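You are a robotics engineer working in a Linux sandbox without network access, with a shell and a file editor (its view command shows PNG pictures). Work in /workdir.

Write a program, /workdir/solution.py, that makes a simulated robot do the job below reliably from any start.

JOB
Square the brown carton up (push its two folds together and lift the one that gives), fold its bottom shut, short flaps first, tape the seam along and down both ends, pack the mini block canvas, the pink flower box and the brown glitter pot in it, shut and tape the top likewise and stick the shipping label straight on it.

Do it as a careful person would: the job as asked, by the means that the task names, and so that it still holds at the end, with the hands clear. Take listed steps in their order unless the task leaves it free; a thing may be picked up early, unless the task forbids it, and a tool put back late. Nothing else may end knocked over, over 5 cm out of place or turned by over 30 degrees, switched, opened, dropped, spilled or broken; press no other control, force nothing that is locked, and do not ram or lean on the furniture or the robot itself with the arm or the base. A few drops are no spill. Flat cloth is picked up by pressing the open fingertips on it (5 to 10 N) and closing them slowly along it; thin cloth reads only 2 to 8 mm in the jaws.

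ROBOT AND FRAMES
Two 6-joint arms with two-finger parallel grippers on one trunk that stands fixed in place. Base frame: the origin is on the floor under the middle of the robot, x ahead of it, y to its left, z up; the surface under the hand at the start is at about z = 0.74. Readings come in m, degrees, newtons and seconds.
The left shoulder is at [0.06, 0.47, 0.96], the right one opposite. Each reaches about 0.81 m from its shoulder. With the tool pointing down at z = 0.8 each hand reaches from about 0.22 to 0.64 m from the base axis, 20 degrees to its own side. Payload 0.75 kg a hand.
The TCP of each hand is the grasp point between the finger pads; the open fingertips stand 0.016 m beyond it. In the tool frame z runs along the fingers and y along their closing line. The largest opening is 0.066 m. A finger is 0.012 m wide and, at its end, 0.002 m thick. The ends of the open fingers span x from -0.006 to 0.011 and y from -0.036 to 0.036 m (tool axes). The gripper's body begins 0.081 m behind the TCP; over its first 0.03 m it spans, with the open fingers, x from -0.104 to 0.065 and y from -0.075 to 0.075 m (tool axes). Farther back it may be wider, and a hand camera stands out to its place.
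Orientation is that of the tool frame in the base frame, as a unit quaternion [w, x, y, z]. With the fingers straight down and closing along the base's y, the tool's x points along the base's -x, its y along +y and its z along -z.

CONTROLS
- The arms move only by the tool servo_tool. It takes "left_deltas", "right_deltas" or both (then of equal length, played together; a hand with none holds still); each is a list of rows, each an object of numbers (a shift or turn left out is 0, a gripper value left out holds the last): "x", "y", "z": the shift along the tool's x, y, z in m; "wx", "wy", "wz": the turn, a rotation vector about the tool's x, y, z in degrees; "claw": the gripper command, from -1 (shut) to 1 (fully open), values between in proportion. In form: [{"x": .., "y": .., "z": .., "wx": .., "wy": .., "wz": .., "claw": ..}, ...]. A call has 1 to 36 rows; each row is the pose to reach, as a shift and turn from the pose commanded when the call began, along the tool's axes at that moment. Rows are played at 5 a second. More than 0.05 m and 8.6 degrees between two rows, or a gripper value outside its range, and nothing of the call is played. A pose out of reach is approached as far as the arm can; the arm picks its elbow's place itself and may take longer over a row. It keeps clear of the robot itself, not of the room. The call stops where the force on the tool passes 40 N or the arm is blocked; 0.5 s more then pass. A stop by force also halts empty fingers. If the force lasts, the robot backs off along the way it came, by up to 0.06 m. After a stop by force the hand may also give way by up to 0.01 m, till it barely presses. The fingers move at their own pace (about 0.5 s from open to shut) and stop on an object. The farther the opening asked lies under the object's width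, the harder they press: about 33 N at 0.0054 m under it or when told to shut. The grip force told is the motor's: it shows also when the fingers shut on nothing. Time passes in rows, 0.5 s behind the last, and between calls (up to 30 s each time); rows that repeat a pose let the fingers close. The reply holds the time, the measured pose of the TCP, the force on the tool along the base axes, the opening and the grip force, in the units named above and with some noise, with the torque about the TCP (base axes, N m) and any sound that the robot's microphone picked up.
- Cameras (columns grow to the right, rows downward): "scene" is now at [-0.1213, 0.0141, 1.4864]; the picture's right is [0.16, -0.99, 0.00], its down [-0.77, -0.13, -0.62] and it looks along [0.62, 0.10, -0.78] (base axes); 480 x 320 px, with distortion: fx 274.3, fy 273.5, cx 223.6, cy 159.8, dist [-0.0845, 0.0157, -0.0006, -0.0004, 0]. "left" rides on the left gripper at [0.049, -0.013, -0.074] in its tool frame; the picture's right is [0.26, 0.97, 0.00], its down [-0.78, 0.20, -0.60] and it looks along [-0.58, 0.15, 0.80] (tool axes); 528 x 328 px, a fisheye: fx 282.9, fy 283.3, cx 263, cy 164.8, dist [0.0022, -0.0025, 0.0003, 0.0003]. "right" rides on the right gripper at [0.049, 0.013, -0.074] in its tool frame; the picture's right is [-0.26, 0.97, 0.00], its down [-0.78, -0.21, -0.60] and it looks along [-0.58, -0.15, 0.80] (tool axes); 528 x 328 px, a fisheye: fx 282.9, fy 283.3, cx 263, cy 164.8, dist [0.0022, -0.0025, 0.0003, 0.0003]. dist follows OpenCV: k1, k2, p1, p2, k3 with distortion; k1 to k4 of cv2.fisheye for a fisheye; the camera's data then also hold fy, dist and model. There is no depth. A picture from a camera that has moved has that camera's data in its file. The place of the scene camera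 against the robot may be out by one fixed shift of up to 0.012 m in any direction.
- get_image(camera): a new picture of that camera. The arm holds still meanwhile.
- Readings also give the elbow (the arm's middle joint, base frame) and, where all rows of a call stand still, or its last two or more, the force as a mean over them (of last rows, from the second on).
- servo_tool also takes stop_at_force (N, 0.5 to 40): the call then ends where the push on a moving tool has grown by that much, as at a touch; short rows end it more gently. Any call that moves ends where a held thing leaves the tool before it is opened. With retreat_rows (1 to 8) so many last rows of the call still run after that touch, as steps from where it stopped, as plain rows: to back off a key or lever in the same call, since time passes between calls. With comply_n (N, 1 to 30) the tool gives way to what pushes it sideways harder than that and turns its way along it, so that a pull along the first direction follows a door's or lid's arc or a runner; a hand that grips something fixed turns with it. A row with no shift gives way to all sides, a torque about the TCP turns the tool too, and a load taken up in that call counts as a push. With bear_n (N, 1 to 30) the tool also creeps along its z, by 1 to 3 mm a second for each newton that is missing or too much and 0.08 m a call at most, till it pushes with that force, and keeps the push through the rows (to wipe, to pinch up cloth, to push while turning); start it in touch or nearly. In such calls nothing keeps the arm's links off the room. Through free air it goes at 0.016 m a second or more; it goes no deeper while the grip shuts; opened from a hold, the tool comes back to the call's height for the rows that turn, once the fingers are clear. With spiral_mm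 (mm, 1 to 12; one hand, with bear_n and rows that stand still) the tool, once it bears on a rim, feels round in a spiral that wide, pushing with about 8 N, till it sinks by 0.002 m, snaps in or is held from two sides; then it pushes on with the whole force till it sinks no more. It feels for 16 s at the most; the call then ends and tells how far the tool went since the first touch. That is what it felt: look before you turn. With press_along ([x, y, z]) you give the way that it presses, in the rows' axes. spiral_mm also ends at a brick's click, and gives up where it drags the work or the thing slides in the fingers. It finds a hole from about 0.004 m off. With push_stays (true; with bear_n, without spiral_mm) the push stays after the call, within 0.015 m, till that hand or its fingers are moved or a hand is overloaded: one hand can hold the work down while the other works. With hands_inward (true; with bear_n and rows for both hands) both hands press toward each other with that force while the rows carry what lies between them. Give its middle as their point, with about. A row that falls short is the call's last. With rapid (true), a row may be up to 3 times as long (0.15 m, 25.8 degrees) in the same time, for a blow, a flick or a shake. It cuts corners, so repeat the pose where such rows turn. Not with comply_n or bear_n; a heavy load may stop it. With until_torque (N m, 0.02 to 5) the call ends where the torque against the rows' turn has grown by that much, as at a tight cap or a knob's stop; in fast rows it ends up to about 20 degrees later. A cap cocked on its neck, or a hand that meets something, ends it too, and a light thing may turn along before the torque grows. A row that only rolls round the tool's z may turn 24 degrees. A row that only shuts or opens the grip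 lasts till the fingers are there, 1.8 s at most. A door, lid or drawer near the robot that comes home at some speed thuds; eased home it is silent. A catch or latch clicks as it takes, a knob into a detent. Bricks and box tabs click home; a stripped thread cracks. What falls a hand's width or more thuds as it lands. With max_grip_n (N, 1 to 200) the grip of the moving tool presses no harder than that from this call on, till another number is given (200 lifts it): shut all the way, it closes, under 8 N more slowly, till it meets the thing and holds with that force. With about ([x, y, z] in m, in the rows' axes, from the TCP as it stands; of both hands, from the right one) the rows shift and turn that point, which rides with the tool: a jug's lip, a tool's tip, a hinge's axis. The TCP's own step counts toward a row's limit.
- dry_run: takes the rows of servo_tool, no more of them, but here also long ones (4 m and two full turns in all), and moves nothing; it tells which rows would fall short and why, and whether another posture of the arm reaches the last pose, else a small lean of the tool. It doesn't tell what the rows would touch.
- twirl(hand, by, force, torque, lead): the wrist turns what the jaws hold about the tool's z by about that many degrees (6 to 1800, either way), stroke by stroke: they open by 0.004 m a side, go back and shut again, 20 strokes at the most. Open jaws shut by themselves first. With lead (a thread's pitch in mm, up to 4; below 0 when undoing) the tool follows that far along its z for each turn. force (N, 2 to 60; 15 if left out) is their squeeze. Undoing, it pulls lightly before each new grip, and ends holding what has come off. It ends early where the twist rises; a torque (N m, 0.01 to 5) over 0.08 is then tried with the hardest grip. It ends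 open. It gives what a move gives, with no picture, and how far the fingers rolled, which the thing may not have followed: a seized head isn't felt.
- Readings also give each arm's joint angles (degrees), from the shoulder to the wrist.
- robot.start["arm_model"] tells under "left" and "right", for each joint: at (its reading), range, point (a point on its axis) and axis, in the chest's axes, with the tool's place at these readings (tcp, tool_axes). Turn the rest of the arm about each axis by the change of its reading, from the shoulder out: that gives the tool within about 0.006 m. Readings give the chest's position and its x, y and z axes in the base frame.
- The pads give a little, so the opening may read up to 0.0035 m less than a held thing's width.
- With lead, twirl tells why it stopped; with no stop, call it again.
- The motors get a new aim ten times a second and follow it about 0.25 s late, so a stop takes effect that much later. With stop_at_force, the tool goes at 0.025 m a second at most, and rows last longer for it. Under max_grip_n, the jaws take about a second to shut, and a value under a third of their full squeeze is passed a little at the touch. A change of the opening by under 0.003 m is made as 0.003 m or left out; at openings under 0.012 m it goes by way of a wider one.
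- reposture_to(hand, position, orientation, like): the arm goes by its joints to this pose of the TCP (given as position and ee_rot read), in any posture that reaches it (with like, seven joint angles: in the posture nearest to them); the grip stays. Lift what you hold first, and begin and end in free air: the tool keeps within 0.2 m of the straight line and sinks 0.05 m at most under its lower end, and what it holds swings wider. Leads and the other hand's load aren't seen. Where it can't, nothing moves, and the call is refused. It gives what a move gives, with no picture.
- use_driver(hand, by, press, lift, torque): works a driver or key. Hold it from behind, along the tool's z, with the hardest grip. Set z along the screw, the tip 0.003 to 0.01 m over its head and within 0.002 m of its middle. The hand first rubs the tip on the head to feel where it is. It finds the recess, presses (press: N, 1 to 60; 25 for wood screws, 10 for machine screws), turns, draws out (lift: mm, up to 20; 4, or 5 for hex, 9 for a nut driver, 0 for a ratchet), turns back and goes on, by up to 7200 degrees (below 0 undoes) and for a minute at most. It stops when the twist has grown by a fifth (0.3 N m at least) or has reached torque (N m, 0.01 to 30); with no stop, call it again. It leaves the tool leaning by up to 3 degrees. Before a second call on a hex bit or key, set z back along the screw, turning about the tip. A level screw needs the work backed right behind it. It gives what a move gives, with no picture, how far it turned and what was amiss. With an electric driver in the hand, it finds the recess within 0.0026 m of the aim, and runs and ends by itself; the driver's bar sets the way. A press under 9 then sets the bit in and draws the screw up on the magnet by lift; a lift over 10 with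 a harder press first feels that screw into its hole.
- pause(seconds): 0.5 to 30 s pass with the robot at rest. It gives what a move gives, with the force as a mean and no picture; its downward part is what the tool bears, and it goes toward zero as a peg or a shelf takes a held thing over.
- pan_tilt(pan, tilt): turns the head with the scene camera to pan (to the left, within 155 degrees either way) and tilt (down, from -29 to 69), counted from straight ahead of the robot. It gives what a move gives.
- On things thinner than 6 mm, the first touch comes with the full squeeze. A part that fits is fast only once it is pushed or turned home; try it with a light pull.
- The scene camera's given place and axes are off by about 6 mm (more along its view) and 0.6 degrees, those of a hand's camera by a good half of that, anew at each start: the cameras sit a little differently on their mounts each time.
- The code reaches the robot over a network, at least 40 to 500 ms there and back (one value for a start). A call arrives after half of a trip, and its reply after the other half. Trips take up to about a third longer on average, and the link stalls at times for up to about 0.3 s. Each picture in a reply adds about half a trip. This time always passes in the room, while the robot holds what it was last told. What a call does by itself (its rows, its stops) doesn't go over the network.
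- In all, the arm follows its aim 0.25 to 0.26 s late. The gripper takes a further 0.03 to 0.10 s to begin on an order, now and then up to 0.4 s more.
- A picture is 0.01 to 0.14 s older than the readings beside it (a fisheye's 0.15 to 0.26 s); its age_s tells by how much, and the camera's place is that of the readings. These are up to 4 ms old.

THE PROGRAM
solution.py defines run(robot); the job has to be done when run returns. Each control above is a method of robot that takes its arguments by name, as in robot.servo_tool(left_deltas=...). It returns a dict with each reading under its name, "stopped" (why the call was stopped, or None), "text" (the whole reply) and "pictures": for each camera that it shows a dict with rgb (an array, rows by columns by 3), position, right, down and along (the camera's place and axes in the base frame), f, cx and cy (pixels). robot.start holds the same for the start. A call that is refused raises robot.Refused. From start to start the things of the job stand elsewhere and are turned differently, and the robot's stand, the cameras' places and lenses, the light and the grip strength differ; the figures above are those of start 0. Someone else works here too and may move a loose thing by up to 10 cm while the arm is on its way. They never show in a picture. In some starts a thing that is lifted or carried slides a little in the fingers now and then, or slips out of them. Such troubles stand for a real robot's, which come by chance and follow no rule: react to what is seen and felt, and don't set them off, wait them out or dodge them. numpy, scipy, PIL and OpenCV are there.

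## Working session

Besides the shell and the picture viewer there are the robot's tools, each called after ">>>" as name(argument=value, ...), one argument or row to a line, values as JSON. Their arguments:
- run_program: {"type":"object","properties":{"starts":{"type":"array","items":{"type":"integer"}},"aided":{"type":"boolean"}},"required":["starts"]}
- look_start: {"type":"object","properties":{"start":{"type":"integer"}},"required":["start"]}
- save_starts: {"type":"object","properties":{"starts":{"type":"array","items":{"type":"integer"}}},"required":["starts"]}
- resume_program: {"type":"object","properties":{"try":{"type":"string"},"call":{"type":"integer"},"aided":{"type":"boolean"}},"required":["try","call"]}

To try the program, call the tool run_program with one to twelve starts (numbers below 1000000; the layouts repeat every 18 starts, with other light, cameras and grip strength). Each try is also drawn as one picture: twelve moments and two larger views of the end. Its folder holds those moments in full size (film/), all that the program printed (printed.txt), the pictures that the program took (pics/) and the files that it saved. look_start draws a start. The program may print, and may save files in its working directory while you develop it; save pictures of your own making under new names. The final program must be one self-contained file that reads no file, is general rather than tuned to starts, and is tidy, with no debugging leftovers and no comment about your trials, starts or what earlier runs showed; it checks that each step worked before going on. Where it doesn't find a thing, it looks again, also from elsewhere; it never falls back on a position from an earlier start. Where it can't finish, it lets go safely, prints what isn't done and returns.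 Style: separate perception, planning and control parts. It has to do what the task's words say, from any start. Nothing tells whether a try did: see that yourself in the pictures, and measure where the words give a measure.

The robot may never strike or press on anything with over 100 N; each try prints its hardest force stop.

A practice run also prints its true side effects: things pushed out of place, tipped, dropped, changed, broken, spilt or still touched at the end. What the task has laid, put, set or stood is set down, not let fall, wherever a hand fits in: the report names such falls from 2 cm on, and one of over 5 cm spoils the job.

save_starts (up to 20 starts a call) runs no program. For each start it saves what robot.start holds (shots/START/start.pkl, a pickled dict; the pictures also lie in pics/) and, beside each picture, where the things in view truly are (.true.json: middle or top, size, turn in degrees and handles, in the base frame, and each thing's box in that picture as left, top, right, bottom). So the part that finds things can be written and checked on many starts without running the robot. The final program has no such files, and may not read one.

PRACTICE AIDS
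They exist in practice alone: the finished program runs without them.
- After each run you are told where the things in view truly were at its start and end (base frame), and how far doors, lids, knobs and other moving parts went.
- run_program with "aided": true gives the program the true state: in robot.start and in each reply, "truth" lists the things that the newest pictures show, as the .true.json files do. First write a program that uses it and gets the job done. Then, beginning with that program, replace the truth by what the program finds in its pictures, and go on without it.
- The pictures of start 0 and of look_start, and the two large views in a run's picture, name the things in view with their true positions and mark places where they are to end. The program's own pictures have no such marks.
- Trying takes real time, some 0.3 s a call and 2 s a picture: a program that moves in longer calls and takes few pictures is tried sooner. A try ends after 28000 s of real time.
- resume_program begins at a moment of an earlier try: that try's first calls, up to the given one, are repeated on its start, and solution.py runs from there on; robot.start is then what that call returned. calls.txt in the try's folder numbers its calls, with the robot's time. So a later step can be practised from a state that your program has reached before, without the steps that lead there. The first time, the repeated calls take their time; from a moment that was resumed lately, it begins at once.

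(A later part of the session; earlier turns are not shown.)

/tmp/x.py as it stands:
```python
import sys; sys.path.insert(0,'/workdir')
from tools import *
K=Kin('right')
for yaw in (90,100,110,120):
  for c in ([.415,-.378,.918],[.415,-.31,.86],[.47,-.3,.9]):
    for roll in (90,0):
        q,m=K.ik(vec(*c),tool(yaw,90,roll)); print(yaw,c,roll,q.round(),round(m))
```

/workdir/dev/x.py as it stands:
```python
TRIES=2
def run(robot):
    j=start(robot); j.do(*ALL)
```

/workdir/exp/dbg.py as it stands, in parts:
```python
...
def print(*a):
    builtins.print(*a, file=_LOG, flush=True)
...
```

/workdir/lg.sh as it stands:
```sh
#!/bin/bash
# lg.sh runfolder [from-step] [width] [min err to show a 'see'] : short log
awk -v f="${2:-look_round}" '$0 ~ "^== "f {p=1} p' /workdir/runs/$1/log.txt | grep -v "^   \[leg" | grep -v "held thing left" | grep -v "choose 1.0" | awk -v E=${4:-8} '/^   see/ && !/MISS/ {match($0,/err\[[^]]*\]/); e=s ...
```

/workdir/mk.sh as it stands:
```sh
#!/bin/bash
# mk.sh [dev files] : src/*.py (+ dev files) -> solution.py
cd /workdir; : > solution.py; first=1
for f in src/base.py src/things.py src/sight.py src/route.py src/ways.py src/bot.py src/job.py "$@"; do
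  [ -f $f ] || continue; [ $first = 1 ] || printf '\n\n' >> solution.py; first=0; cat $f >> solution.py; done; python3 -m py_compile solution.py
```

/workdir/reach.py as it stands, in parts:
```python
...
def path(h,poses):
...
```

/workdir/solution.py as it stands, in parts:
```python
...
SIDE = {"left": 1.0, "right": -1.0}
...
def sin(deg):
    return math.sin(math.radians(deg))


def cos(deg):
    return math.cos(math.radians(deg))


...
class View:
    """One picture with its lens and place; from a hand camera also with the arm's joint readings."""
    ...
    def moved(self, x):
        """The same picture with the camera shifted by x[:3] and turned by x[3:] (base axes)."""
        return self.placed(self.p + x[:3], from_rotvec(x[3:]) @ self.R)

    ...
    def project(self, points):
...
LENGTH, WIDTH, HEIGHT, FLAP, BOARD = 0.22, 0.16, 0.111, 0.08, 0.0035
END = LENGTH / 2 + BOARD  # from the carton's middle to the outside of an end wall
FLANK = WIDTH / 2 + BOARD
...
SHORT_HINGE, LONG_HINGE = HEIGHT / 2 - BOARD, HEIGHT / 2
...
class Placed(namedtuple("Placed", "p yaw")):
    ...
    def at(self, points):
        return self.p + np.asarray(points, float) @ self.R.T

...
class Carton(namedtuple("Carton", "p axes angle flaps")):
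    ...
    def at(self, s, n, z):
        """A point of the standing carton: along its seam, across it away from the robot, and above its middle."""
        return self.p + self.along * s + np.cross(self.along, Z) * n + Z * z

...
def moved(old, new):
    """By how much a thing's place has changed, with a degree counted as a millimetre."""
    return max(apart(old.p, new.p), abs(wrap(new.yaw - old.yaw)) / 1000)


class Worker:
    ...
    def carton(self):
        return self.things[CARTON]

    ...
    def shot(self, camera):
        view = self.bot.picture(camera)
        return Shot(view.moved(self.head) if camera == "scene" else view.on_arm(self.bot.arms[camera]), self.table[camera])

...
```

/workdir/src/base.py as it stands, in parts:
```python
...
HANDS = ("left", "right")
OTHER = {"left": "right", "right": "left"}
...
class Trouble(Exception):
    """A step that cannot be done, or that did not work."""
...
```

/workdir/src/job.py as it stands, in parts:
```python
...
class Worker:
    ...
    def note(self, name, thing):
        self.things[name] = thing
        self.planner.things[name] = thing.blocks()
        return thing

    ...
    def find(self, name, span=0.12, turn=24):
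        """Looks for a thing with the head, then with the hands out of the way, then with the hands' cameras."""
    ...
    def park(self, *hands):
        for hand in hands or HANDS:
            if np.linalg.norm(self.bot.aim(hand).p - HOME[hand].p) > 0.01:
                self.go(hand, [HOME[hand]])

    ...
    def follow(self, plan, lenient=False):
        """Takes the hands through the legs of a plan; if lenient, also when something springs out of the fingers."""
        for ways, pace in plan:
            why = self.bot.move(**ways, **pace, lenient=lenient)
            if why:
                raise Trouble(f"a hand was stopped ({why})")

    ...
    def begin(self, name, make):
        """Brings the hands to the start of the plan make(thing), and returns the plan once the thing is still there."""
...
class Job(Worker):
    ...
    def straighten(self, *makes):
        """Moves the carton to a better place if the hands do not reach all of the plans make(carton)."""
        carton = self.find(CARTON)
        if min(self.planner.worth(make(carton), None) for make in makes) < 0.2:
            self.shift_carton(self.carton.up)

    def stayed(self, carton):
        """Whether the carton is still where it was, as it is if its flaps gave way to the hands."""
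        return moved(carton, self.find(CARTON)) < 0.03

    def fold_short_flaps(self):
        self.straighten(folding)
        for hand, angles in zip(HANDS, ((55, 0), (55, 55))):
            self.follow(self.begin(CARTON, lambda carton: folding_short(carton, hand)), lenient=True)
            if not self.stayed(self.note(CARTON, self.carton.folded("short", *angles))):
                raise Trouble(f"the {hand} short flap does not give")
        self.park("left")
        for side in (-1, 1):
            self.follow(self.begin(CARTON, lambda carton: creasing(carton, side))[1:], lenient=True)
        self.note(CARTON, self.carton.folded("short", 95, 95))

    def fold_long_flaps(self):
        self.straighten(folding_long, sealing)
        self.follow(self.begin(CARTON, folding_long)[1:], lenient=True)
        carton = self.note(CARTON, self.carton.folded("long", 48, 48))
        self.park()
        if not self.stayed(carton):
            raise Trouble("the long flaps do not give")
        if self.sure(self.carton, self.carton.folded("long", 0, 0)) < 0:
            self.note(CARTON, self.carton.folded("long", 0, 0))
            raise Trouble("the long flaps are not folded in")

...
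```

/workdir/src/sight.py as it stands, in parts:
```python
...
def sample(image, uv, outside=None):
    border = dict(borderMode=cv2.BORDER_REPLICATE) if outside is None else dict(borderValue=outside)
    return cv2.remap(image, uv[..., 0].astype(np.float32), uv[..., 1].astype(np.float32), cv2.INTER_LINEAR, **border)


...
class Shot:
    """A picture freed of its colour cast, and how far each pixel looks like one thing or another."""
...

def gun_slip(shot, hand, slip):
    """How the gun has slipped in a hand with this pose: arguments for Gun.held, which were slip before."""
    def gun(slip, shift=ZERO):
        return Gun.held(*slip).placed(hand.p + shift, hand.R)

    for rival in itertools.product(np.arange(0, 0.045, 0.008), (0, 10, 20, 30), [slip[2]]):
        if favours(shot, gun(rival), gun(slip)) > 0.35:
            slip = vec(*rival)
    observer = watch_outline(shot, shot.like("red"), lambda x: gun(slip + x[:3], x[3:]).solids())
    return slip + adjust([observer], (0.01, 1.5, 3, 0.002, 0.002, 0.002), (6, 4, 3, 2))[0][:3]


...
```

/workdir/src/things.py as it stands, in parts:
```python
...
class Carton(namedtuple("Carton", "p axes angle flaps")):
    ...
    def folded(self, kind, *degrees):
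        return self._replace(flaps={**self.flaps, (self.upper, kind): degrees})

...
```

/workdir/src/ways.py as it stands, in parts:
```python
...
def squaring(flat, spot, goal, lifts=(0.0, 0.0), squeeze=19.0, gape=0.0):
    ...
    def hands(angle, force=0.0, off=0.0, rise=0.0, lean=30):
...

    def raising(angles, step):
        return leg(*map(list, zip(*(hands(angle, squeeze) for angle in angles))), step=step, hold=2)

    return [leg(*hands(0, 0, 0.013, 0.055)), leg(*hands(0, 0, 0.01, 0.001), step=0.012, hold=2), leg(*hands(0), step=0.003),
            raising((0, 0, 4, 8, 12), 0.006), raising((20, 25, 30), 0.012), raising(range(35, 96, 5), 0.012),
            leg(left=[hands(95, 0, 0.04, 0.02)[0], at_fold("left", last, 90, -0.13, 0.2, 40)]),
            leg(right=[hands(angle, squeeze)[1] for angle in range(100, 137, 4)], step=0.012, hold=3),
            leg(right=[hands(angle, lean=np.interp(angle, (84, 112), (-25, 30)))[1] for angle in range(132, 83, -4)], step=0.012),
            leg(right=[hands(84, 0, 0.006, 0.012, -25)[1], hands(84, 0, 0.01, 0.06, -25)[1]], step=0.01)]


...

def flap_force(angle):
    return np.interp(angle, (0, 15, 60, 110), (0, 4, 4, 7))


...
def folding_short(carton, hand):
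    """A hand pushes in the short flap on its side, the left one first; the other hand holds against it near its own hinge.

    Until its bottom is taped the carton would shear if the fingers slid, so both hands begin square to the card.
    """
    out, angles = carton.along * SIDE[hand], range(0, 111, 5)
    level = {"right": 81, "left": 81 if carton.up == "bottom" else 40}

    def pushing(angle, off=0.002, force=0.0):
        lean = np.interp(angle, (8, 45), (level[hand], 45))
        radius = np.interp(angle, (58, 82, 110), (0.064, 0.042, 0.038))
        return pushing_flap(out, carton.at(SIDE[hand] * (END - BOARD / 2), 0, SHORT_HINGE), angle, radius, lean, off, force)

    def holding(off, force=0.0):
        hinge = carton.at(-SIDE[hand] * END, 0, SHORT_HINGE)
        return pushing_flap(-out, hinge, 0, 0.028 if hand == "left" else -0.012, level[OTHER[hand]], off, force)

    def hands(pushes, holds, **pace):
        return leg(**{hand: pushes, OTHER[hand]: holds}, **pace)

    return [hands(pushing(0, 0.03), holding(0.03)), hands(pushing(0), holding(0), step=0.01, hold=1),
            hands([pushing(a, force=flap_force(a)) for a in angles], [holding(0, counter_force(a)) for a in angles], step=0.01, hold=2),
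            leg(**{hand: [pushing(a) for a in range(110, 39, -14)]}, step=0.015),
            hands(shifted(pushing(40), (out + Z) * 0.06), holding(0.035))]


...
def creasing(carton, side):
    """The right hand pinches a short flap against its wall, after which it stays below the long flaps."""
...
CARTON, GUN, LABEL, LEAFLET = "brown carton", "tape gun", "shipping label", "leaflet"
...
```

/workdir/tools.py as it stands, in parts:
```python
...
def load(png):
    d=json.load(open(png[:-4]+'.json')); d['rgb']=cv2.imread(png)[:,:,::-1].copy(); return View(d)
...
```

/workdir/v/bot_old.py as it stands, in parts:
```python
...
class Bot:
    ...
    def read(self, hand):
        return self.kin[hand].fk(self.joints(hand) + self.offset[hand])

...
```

```bash
cd /workdir
python3 - <<'E'
s=open('src/ways.py').read()
s=s.replace("carton.along * SIDE[hand], range(0, 111, 5)","carton.along * SIDE[hand], range(0, 96, 5)")
s=s.replace("np.interp(angle, (58, 82, 110), (0.064, 0.042, 0.038))","np.interp(angle, (58, 82), (0.064, 0.042))")
s=s.replace("for a in range(110, 39, -14)","for a in range(95, 39, -11)")
s=s.replace('''def flap_force(angle):
    return np.interp(angle, (0, 15, 60, 110), (0, 4, 4, 7))
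''','''def flap_force(angle):
    return np.interp(angle, (0, 15, 60, 90), (0, 4.7, 4.7, 6))
''')
s=s.replace("np.interp(angle, (84, 112), (-25, 30)))[1] for angle in range(132, 83, -4)]","np.interp(angle, (92, 120), (-25, 30)))[1] for angle in range(132, 91, -4)]")
s=s.replace("hands(84, 0, 0.006, 0.012, -25)[1], hands(84, 0, 0.01, 0.06, -25)[1]","hands(92, 0, 0.006, 0.012, -25)[1], hands(92, 0, 0.015, 0.06, -25)[1]")
open('src/ways.py','w').write(s)
s=open('src/sight.py').read()
s=s.replace('''def gun_slip(''','''def short_flap_angle(shot, carton, side):
    """How far an upper short flap is folded in, by where its edge stands out against the far long flap."""
    angles, radii = np.arange(0, 150, 3.0), np.linspace(0.04, 0.072, 9)
    reach = np.array([Z * cos(angle) - carton.along * side * sin(angle) for angle in angles])
    corner = carton.at(side * (END - BOARD / 2), FLANK - 2 * BOARD, SHORT_HINGE)
    light = sample(shot.light, shot.view.project(corner + reach[:, None] * radii[:, None])).mean(1)
    return angles[3:-3][(light[6:] - light[:-6]).argmax()]


def gun_slip(''')
open('src/sight.py','w').write(s)
E
./mk.sh; cat > t_rec.py <<'E'
"""spots(run): (n, shot, found thing, truth dict) for each 'spot' note of a run"""
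import pickle,glob,os,sys
from solution import *
import solution as S
def state(run):
    fs=sorted(glob.glob(f'runs/{run}/state_*.pkl'),key=os.path.getmtime)
    for f in fs:
        d=pickle.load(open(f,'rb'))
        if 'left' in d['vars']['table']: return d
def spots(run):
    st=state(run); f=open(f'runs/{run}/rec.pkl','rb'); n=0
    if not st: return
    now={}
    while True:
        try: name,k,o=pickle.load(f)
        except Exception: return
        if name=='note':
            if o[0]=='spot' and cam=='scene': yield n,Shot(View(pic).moved(st['vars']['head']),st['vars']['table']['scene']),getattr(S,o[2])(*o[4]),T
            continue
        n+=name!='start'
        if name=='get_image': cam=k['camera']; pic=o['pictures'][cam]; T={t['name']:t for t in o.get('truth') or []}
E
cat > /tmp/t.py <<'E'
import sys; sys.path.insert(0,'/workdir')
from t_rec import *
for r in sorted(os.listdir('runs')):
    if r<'077' or not os.path.exists(f'runs/{r}/rec.pkl'): continue
    out=[]; 
    for n,sh,c,T in spots(r):
        if isinstance(c,Carton) and c.up in('top','bottom'):
            g=lambda w: T.get(f'brown carton {w} {c.up} flap',{}).get('now',-1)
            if 0>g('left') or g('front')>15 or g('left')+g('right')<20: continue
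            out.append(' '.join(f"{g(w):.0f}>{short_flap_angle(sh,c,s):.0f}" for w,s in(('left',1),('right',-1))))
    if out: print(r,' | '.join(dict.fromkeys(out)))
E
python3 /tmp/t.py
```

```text
Traceback (most recent call last):
  File "/tmp/t.py", line 6, in <module>
    for n,sh,c,T in spots(r):
                    ~~~~~^^^
  File "/workdir/t_rec.py", line 11, in spots
    st=state(run); f=open(f'runs/{run}/rec.pkl','rb'); n=0
  File "/workdir/t_rec.py", line 8, in state
    d=pickle.load(open(f,'rb'))
EOFError: Ran out of input
```

```bash
cd /workdir && sed -i "s/        d=pickle.load(open(f,'rb'))/        if not os.path.getsize(f): continue\n        d=pickle.load(open(f,'rb'))/" t_rec.py && python3 /tmp/t.py 2>&1 | tail -30
```

```text
080_start0 86>90 75>138 | 76>81 98>96 | 76>84 98>93 | 100>108 98>93 | 100>102 98>93
080_start2 76>78 75>138 | 76>81 101>99 | 76>81 101>96 | 101>105 100>96
081_start0 83>90 75>138 | 76>81 98>96 | 76>84 98>93
081_start2 76>78 75>69
084_start0 86>90 75>138 | 86>90 75>75 | 76>81 96>93 | 97>102 96>90 | 97>96 96>90
092_start1 76>78 75>138 | 76>78 75>72 | 76>81 98>96 | 98>102 98>96 | 98>99 98>96 | 97>105 98>96 | 97>99 98>108 | 97>99 98>105 | 97>108 98>108 | 97>111 98>105 | 97>99 98>102 | 97>123 98>99 | 97>126 98>138 | 97>135 98>51
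099_start0 5>138 19>9 | 5>138 19>12 | 5>15 19>27 | 5>21 50>78 | 5>21 50>84 | 25>33 165>69 | 25>27 165>72 | 24>75 157>69 | 24>30 157>36 | 24>12 103>99 | 24>27 103>102
099_start1 1>18 66>60 | 28>39 162>72 | 28>18 162>78 | 28>21 102>9 | 28>27 102>9 | 28>30 102>9 | 28>33 102>99 | 28>12 102>99 | 28>33 102>96 | 28>30 102>96 | 28>30 102>93
101_start0 62>69 1>33 | 62>69 62>54 | 62>69 62>60 | 62>69 130>129 | 99>105 98>93 | 99>102 98>96
```

```bash
cd /workdir && python3 - <<'E'
s=open('src/sight.py').read()
a=s.index('def short_flap_angle'); b=s.index('def gun_slip')
s=s[:a]+'''def short_flap_angle(shot, carton, side):
    """How far an upper short flap is folded in, by where its edge stands out against the far long flap; 0 if nowhere."""
    angles, radii = np.arange(15, 130, 3.0), np.linspace(0.04, 0.072, 9)
    reach = np.array([Z * cos(angle) - carton.along * side * sin(angle) for angle in angles])
    corner = carton.at(side * (END - BOARD / 2), FLANK - 2 * BOARD, SHORT_HINGE)
    light = np.median(sample(shot.light, shot.view.project(corner + reach[:, None] * radii[:, None])), axis=1)
    rise = np.exp(light[6:] - light.max()) - np.exp(light[:-6] - light.max())
    short_flap_angle.r=rise.max()
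    return angles[3:-3][rise.argmax()] if rise.max() > 0.08 else 0.0


'''+s[b:]
open('src/sight.py','w').write(s)
E
./mk.sh; sed -i 's/{short_flap_angle(sh,c,s):.0f}/{short_flap_angle(sh,c,s):.0f}({short_flap_angle.r*100:.0f})/' /tmp/t.py; python3 /tmp/t.py 2>&1 | cut -c1-400; sed -i '/short_flap_angle.r=/d' src/sight.py
```

```text
080_start0 86>90(29) 75>75(24) | 86>90(30) 75>75(28) | 76>81(23) 98>99(33) | 76>120(24) 98>93(23) | 100>120(27) 98>96(22) | 100>102(26) 98>93(22)
080_start2 76>81(26) 75>75(28) | 76>81(26) 75>75(29) | 76>81(29) 101>99(27) | 76>111(26) 101>99(21) | 101>105(45) 100>96(21) | 101>105(28) 100>96(22)
081_start0 83>90(28) 75>75(23) | 83>90(28) 75>75(25) | 76>81(21) 98>96(30) | 76>120(24) 98>96(22)
081_start2 76>78(28) 75>75(24) | 76>78(28) 75>72(43)
084_start0 86>90(29) 75>75(27) | 86>90(29) 75>75(31) | 76>81(25) 96>93(30) | 76>84(25) 96>93(24) | 97>120(33) 96>93(21) | 97>102(25) 96>93(21)
092_start1 76>78(22) 75>75(24) | 76>78(22) 75>75(25) | 76>81(24) 98>96(30) | 76>81(28) 98>96(19) | 98>105(51) 98>96(18) | 98>102(25) 98>96(19) | 97>105(39) 98>99(24) | 97>99(40) 98>111(20) | 97>99(41) 98>108(20) | 97>108(40) 98>111(21) | 97>111(39) 98>108(23) | 97>105(49) 98>102(14) | 97>120(54) 98>99(15) | 97>75(28) 98>51(11) | 97>75(13) 98>51(20) | 97>75(14) 98>51(21) | 97>75(13) 98>51(19) | 97>
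099_start0 5>0(-0) 19>0(6) | 5>0(-1) 19>0(7) | 5>27(20) 19>24(51) | 5>27(23) 19>27(51) | 5>24(19) 50>81(27) | 5>24(21) 50>84(28) | 5>24(19) 50>84(24) | 25>33(8) 165>81(14) | 25>30(23) 165>69(66) | 24>30(15) 157>69(62) | 24>30(14) 157>69(60) | 24>0(8) 157>0(-1) | 24>27(13) 103>102(23) | 24>27(13) 103>102(22) | 24>27(12) 103>102(22) | 24>27(13) 103>99(23) | 24>27(10) 103>102(24) | 24>27(11) 103>102(
099_start1 1>24(25) 66>63(23) | 1>24(23) 66>63(22) | 1>24(23) 66>63(41) | 28>39(9) 162>78(25) | 28>24(11) 162>78(70) | 28>30(10) 102>114(27) | 28>33(9) 102>117(25) | 28>33(10) 102>117(23) | 28>33(12) 102>99(15) | 28>0(5) 102>102(18) | 28>0(4) 102>99(17) | 28>0(6) 102>96(14) | 28>0(7) 102>96(14)
101_start0 62>66(22) 1>0(5) | 62>69(22) 1>0(6) | 62>69(21) 62>60(23) | 62>69(22) 62>60(11) | 62>66(23) 130>120(22) | 62>69(23) 130>0(7) | 99>120(34) 98>99(19) | 99>120(35) 98>93(19) | 99>99(26) 98>96(19)
```

```bash
cd /workdir && python3 - <<'E'
s=open('src/job.py').read()
a=s.index('    def fold_short_flaps'); b=s.index('    def fold_long_flaps')
s=s[:a]+'''    def short_flaps(self):
        return dict(zip(HANDS, self.carton.flaps[self.carton.upper, "short"]))

    def note_short_flap(self, side, angle):
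        return self.note(CARTON, self.carton.folded("short", *{**self.short_flaps(), side: angle}.values()))

    def fold_short_flaps(self):
        """Pushes each short flap in and creases it, unless that has been done."""
        self.straighten(folding)
        for side in HANDS:
            if self.short_flaps()[side] < 50:
                self.follow(self.begin(CARTON, lambda carton: folding_short(carton, side)), lenient=True)
                if not self.stayed(self.note_short_flap(side, 45)):
                    self.note_short_flap(side, 0)
                    raise Trouble(f"the {side} short flap does not give")
                self.note_short_flap(side, 55)
        self.park("left")
        for side in reversed(HANDS):
            if self.short_flaps()[side] < 90:
                self.follow(self.begin(CARTON, lambda carton: creasing(carton, SIDE[side]))[1:], lenient=True)
                self.note_short_flap(side, 96)
        self.park()
        carton, shot = self.find(CARTON), self.shot("scene")
        angles = [short_flap_angle(shot, carton, SIDE[side]) for side in HANDS]
        if min(angles) < 85 and self.failures < 2:
            self.note(CARTON, carton.folded("short", *angles))
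            raise Trouble("a short flap does not stay folded")

'''+s[b:]
open('src/job.py','w').write(s)
s=open('src/ways.py').read()
s=s.replace('''0.028 if hand == "left" else -0.012, level''','''0.028 if standing else -0.012, level''')
s=s.replace('''else 40}
''','''else 40}
    standing = carton.flaps[carton.upper, "short"][HANDS.index(OTHER[hand])] < 15
''')
s=s.replace("on its side, the left one first; the other hand holds against it near its own hinge.","on its side; the other hand holds against it, near the hinge of the other one.")
open('src/ways.py','w').write(s)
E
./mk.sh dev/dbg.py dev/x.py
```

```text
(no output)
```

>>> run_program(
  starts=[0,1],
  aided=true,
)

```text
start 0: the program ran to its end; ended at 492 s after 254 calls; force stops 0; side effects: none; picture: runs/102_start0/film.png
truly, at the start (base frame, m): brown carton middle [0.422, -0.118, 0.742], turned -86.0 degrees; mini block canvas middle [0.333, 0.07, 0.757], turned -72.0 degrees; brown carton inside top [0.373, -0.122, 0.823], turned -86.0 degrees; pink flower box middle [0.364, 0.203, 0.757], turned -141.0 degrees; brown glitter pot middle [0.497, 0.037, 0.76], turned -92.0 degrees; shipping label middle [0.49, 0.184, 0.815], turned -94.0 degrees; label feeder middle [0.516, 0.182, 0.777], turned -94.0 degrees; brown carton back bottom flap middle [0.339, -0.285, 0.751], turned to 0.0 degrees (shut 90.0, open 0.0); brown carton left bottom flap middle [0.328, -0.095, 0.748], turned to 0.0 degrees (shut 90.0, open 0.0); brown carton back wall middle [0.435, -0.278, 0.751], turned to 178.0 degrees (shut 90.0, open 0.0); brown carton left wall middle [0.42, -0.088, 0.748], turned to 2.0 degrees (shut 90.0, open 0.0); brown carton front bottom flap middle [0.326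, -0.125, 0.742], turned to 0.0 degrees (shut 90.0, open 0.0); brown carton back top flap middle [0.531, -0.27, 0.751], turned to 0.0 degrees (shut 90.0, open 0.0); brown carton left top flap middle [0.512, -0.081, 0.748], turned to 0.0 degrees (shut 90.0, open 0.0); brown carton front top flap middle [0.518, -0.111, 0.742], turned to 0.0 degrees (shut 90.0, open 0.0); carton leaflet middle [0.728, -0.132, 0.873], turned -94.0 degrees
truly, at the end (base frame, m): brown carton middle [0.314, -0.231, 0.876], turned -63.0 degrees; mini block canvas middle [0.38, 0.319, 0.757], turned -109.0 degrees; brown carton inside top [0.387, -0.194, 0.926], turned -63.0 degrees; pink flower box middle [0.364, 0.203, 0.757], turned -141.0 degrees; brown glitter pot middle [0.497, 0.037, 0.76], turned -92.0 degrees; shipping label middle [0.49, 0.184, 0.815], turned -94.0 degrees; brown carton right wall middle [0.439, -0.297, 0.876], turned to 87.6 degrees (shut 90.0, open 0.0); brown carton right bottom flap middle [0.422, -0.26, 0.924], turned to 96.6 degrees (shut 90.0, open 0.0); brown carton front bottom flap middle [0.35, -0.213, 0.932], turned to 90.4 degrees (shut 90.0, open 0.0); brown carton right top flap middle [0.439, -0.297, 0.784], turned to 0.0 degrees (shut 90.0, open 0.0); label feeder middle [0.516, 0.182, 0.777], turned -94.0 degrees; red tape gun middle [0.534, -0.509, 0.769], turned -6.0 degrees; brown carton back bottom flap middle [0.426, -0.182, 0.932], turned to 90.4 degrees (shut 90.0, open 0.0); brown carton front top flap middle [0.315, -0.231, 0.78], turned to 1.2 degrees (shut 90.0, open 0.0); brown carton left bottom flap middle [0.355, -0.134, 0.923], turned to 97.0 degrees (shut 90.0, open 0.0); brown carton back wall middle [0.463, -0.163, 0.876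], turned to 92.4 degrees (shut 90.0, open 0.0)
truly, parts that move: brown carton back bottom flap turns from 90 (shut) to 0 (open) degrees: 0 at the start, -0.5 to 90.5 on the way, 90.4 at the end; brown carton left bottom flap turns from 90 (shut) to 0 (open) degrees: 0 at the start, 0 to 165.8 on the way, 97 at the end; brown carton back wall turns from 90 (shut) to 0 (open) degrees: 178 at the start, 45 to 178 on the way, 92.4 at the end; brown carton left wall turns from 90 (shut) to 0 (open) degrees: 2 at the start, 2 to 135 on the way, 87.6 at the end; brown carton front bottom flap turns from 90 (shut) to 0 (open) degrees: 0 at the start, -0.1 to 90.5 on the way, 90.4 at the end; brown carton back top flap turns from 90 (shut) to 0 (open) degrees: 0 at the start, 0 to 2.6 on the way, 1.1 at the end; brown carton left top flap turns from 90 (shut) to 0 (open) degrees: 0 at the start, 0 to 0 on the way, -0 at the end; brown carton front top flap turns from 90 (shut) to 0 (open) degrees: 0 at the start, -0.3 to 1.2 on the way, 1.2 at the end
trouble: the hands have no room or no reach to lift the carton
trouble: the hands have no room or no reach to lift the carton
GAVE UP turn_up

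start 1: the program ran to its end; ended at 1182 s after 615 calls; force stops 0; side effects: none; picture: runs/102_start1/film.png
truly, at the start (base frame, m): brown carton middle [0.413, -0.122, 0.742], turned -94.0 degrees; mini block canvas middle [0.299, 0.066, 0.757], turned -100.0 degrees; brown carton inside top [0.364, -0.119, 0.823], turned -94.0 degrees; pink flower box middle [0.326, 0.215, 0.757], turned 162.0 degrees; brown glitter pot middle [0.41, 0.093, 0.76], turned -62.0 degrees; shipping label middle [0.556, 0.093, 0.815], turned -69.0 degrees; brown carton left bottom flap middle [0.323, -0.086, 0.748], turned to 0.0 degrees (shut 90.0, open 0.0); brown carton front bottom flap middle [0.317, -0.116, 0.742], turned to 0.0 degrees (shut 90.0, open 0.0); brown carton left wall middle [0.415, -0.092, 0.748], turned to 2.0 degrees (shut 90.0, open 0.0); label feeder middle [0.58, 0.102, 0.777], turned -69.0 degrees; brown carton back bottom flap middle [0.306, -0.275, 0.751], turned to 0.0 degrees (shut 90.0, open 0.0); brown carton back wall middle [0.402, -0.282, 0.751], turned to 178.0 degrees (shut 90.0, open 0.0); brown carton left top flap middle [0.507, -0.099, 0.748], turned to 0.0 degrees (shut 90.0, open 0.0); brown carton front top flap middle [0.509, -0.129, 0.742], turned to 0.0 degrees (shut 90.0, open 0.0); brown carton back top flap middle [0.498, -0.288, 0.751], turned to 0.0 degrees (shut 90.0, open 0.0); carton leaflet middle [0.667, -0.206, 0.873], turned -90.0 degrees
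truly, at the end (base frame, m): brown carton middle [0.464, -0.163, 0.797], turned -69.0 degrees; shipping label middle [0.556, 0.093, 0.815], turned -69.0 degrees; red tape gun middle [0.412, -0.524, 0.769], turned 11.0 degrees; brown carton right top flap middle [0.413, -0.262, 0.846], turned to 94.3 degrees (shut 90.0, open 0.0); brown carton right wall middle [0.429, -0.3, 0.797], turned to 87.6 degrees (shut 90.0, open 0.0); brown carton back top flap middle [0.351, -0.213, 0.853], turned to 90.3 degrees (shut 90.0, open 0.0); brown carton back wall middle [0.313, -0.228, 0.797], turned to 92.4 degrees (shut 90.0, open 0.0); brown carton front top flap middle [0.426, -0.178, 0.853], turned to 90.4 degrees (shut 90.0, open 0.0); brown carton left top flap middle [0.364, -0.128, 0.844], turned to 96.7 degrees (shut 90.0, open 0.0); label feeder middle [0.58, 0.102, 0.777], turned -69.0 degrees; brown carton left wall middle [0.348, -0.091, 0.797], turned to 87.6 degrees (shut 90.0, open 0.0)
truly, parts that move: brown carton left bottom flap turns from 90 (shut) to 0 (open) degrees: 0 at the start, 0 to 164.8 on the way, 89.7 at the end; brown carton front bottom flap turns from 90 (shut) to 0 (open) degrees: 0 at the start, -0.8 to 90.4 on the way, 90 at the end; brown carton left wall turns from 90 (shut) to 0 (open) degrees: 2 at the start, 2 to 135 on the way, 87.6 at the end; brown carton back bottom flap turns from 90 (shut) to 0 (open) degrees: 0 at the start, -1.5 to 90.4 on the way, 90 at the end; brown carton back wall turns from 90 (shut) to 0 (open) degrees: 178 at the start, 45 to 178 on the way, 92.4 at the end; brown carton left top flap turns from 90 (shut) to 0 (open) degrees: 0 at the start, 0 to 164.1 on the way, 96.7 at the end; brown carton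 front top flap turns from 90 (shut) to 0 (open) degrees: 0 at the start, -0.2 to 90.5 on the way, 90.4 at the end; brown carton back top flap turns from 90 (shut) to 0 (open) degrees: 0 at the start, -1 to 90.4 on the way, 90.3 at the end
trouble: the tape is not all on
trouble: the tape is not all on
GAVE UP tape
```

```bash
cd /workdir && ./lg.sh 102_start0 square 150 | grep -v "roll \[" ; echo; ./lg.sh 102_start1 square 150 | awk '/^== tape2/{p=1} p||!/roll \[/'
```

```text
== square t=88 n=49
 choose 0.07 [0, array([0.4 , -0.06, 0.74])] 1s
 sure 0.39 bw=148 lw=32 rw=32
 recognised n=99 back [0.398 -0.187] 89 a79 err[-2 7 -0] -0 tilt3 bw=102 lw=78 rw=78
== turn_up_bottom t=174 n=99
 hug 0.91 [0.385 -0.17 ] 96 [6, 10, 0] 1s
 !! call 116 STOP short
 recognised n=119 bottom [0.387 -0.17 ] 96 a90 err[-1 5 -1] -1 tilt0 bw=92 lw=88 rw=88
== fold_short_flaps t=214 n=119
== fold_long_flaps t=296 n=162
 hug 1.0 [0.385 -0.195] 115 [6, 10, 0] 1s
 recognised n=180 bottom [0.384 -0.197] 117 a90 err[-0 3 -1] 1 tilt0 bw=92 lBf=97 rBf=97 rw=88
 sure 0.51 bBf=48 bw=92 fBf=52 lBf=97 rBf=97 rw=88
== tape t=365 n=195
 gun slip [-3 0 0] true lean 1 [0 -4 -1]
 gun slip [-0 -0 1] true lean 1 [0 3 -3]
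 gun slip [-4 -0 0] true lean -1 [1 4 -4]
 gun slip [-4 -0 0] true lean 2 [2 -5 -2]
 tape [70 64 63 63 63 63 63 63 62 64 62]
 tape [81 74 47 41 39 38 37 36 36 -1 -1 0]
 tape [84 82 62 62 61 64 59 59 33 -1 0 1]
== turn_up_top t=490 n=252
 hug -0.98 [0.42 -0.19] 98 [6, 10, -90] 2s
TROUBLE n=253 t=490 the hands have no room or no reach to lift the carton
 recovered n=253
 hug -0.98 [0.42 -0.19] 98 [6, 10, -90] 2s
TROUBLE n=254 t=490 the hands have no room or no reach to lift the carton
 recovered n=254
GAVE UP the hands have no room or no reach to lift the carton

== square t=93 n=52
 sure 0.37 bw=145 lw=35 rw=35
 recognised n=129 back [0.398 -0.186] 89 a78 err[2 3 -0] -1 tilt4 bw=102 lw=78 rw=78
== turn_up_bottom t=209 n=129
 hug 1.0 [0.385 -0.185] 99 [6, 10, 0] 0s
 recognised n=148 bottom [0.388 -0.185] 99 a90 err[2 0 -1] -0 tilt0 bw=90 lw=90 rw=90
== fold_short_flaps t=250 n=148
== fold_long_flaps t=330 n=191
 hug 1.0 [0.385 -0.195] 115 [6, 10, 0] 1s
 recognised n=209 bottom [0.384 -0.201] 117 a90 err[4 -2 -1] 1 tilt0 bw=92 lBf=95 rBf=96 rw=88
 sure 0.57 bBf=48 bw=92 fBf=52 lBf=95 rBf=96 rw=88
== tape t=398 n=224
 gun slip [-4 0 1] true lean 2 [-6 -1 -2]
 gun slip [1 0 0] true lean 2 [-2 -2 1]
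 gun slip [1 0 -1] true lean 0 [-2 -0 -1]
 gun slip [-4 0 -0] true lean -1 [-7 -0 -3]
 tape [68 65 67 66 66 66 65 66 66 67 67]
 tape [82 76 66 42 39 36 34 37 34 6 0 -2]
 tape [80 78 58 50 48 52 52 48 1 -1 -1 -1]
== turn_up_top t=519 n=281
 hug -0.44 [0.42 -0.19] 98 [6, 16, 0] 2s
 recognised n=300 front [0.423 -0.19 ] 96 a90 err[3 3 0] -1 tilt1 bBf=90 bw=92 fBf=90 rBf=94 rw=88
 hug 0.53 [0.385 -0.195] 112 [6, 16, 0] 4s
 recognised n=319 top [0.384 -0.195] 110 a90 err[-0 1 2] -1 tilt0 bBf=90 bw=92 fBf=90 rBf=93 rw=88
== pack_canvas t=605 n=319
 inside {'teal': 26, 'pink': 2, 'orange': 8}
== pack_box t=661 n=352
 inside {'teal': 7, 'pink': 19, 'orange': 7}
== pack_pot t=720 n=384
 inside {'teal': 7, 'pink': 10, 'orange': 22}
== fold_short_flaps2 t=776 n=415
== fold_long_flaps2 t=854 n=463
 hug 0.95 [0.385 -0.195] 112 [6, 10, 0] 1s
 recognised n=482 top [0.388 -0.195] 111 a90 err[0 1 2] -1 tilt0 bBf=90 bw=92 fBf=90 ltf=97 rBf=90 rtf=94 rw=88
 sure 0.60 bBf=90 btf=52 bw=92 fBf=90 ftf=47 ltf=97 rBf=90 rtf=94 rw=88
== tape2 t=925 n=497
 gun slip [-5 -0 0] true lean 1 [-7 -1 -2]
 roll [-0.15 -0.053 76 ] -> [-150 1 -51] [1 -1 0] 
 gun slip [-1 0 0] true lean 0 [-3 -2 1]
 roll [-0.126 -0.053 76 6 ] -> [-120 1 -52] [-3 -7 -4] rip
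 roll [-0.05 0.012 68 2 -7 ] -> [-41 -2 9] [-2 -8 2] rip, rip, rip rip
 roll [0.085 0.012 50 2 -6 ] -> [94 0 8] [-1 -12 1] rip, rip, rip, rip
 gun slip [-1 0 -1] true lean 0 [-3 -0 -1]
 roll [0.135 -0.006 30 ] -> [135 -1 -5] [-1 -18 -2] rip
 roll [0.126 -0.052 26 -6 -1 0.006] -> [93 8 -18] [-1 -0 8] rip
 roll [0.126 -0.046 38 -7 0 0.008] -> [87 9 -18] [1 18 -3] rip
 roll [0.126 -0.044 44 -7 0 0.008] -> [83 10 -16] [3 17 -2] 
 roll [0.126 -0.04 49 -7 0 0.008] -> [79 12 -14] [2 16 -1] 
 roll [0.126 -0.034 53 -7 0 0.008] -> [78 13 -13] [3 14 -2] rip
 roll [-0.12 0.06 65 ] -> [-119 0 59] [7 9 -2] rip, snap
 gun slip [-4 0 -0] true lean -1 [-6 0 -3]
 tape [64 65 67 67 66 65 66 66 65 65 64]
 tape [23 24 19 0 -1 1 0 0 28 28 28 25]
 tape [71 70 49 41 39 39 41 40 34 33 32 30]
TROUBLE n=556 t=1054 the tape is not all on
 recovered n=556
 gun slip [-4 0 1] true lean 1 [-6 -0 -2]
 roll [-0.15 -0.053 76 ] -> [-151 -1 -50] [0 -0 0] 
 gun slip [-0 0 0] true lean 0 [-2 -2 1]
 roll [-0.126 -0.053 76 6 ] -> [-118 -0 -52] [-4 -9 -4] rip
 roll [-0.05 0.012 68 2 -7 ] -> [-41 -1 9] [-4 -7 2] rip, rip, rip rip
 roll [0.085 0.012 50 2 -6 ] -> [94 -0 8] [-1 -11 1] rip, rip, rip, rip
 gun slip [-0 0 -1] true lean 1 [-2 -0 -1]
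 roll [0.135 -0.006 30 ] -> [135 -1 -5] [-1 -16 -2] rip
 roll [0.126 -0.052 26 -6 -1 0.006] -> [93 8 -17] [-1 3 8] rip
 roll [0.126 -0.046 38 -7 0 0.008] -> [86 8 -18] [0 10 -3] rip
 roll [0.126 -0.044 44 -7 0 0.008] -> [82 10 -16] [2 17 -2] 
 roll [0.126 -0.04 49 -7 0 0.008] -> [77 11 -15] [2 16 -2] rip
 roll [0.126 -0.034 53 -7 0 0.008] -> [76 11 -13] [3 15 -2] 
 roll [-0.12 0.06 65 ] -> [-120 0 60] [7 10 -1] rip, snap
 gun slip [-3 0 -1] true lean -1 [-4 -0 -2]
 tape [62 65 65 66 67 66 65 66 66 65 64]
 tape [24 24 2 0 0 0 -1 -1 27 28 27 23]
 tape [68 71 42 42 41 41 40 37 36 32 33 30]
TROUBLE n=615 t=1182 the tape is not all on
 recovered n=615
GAVE UP the tape is not all on
```

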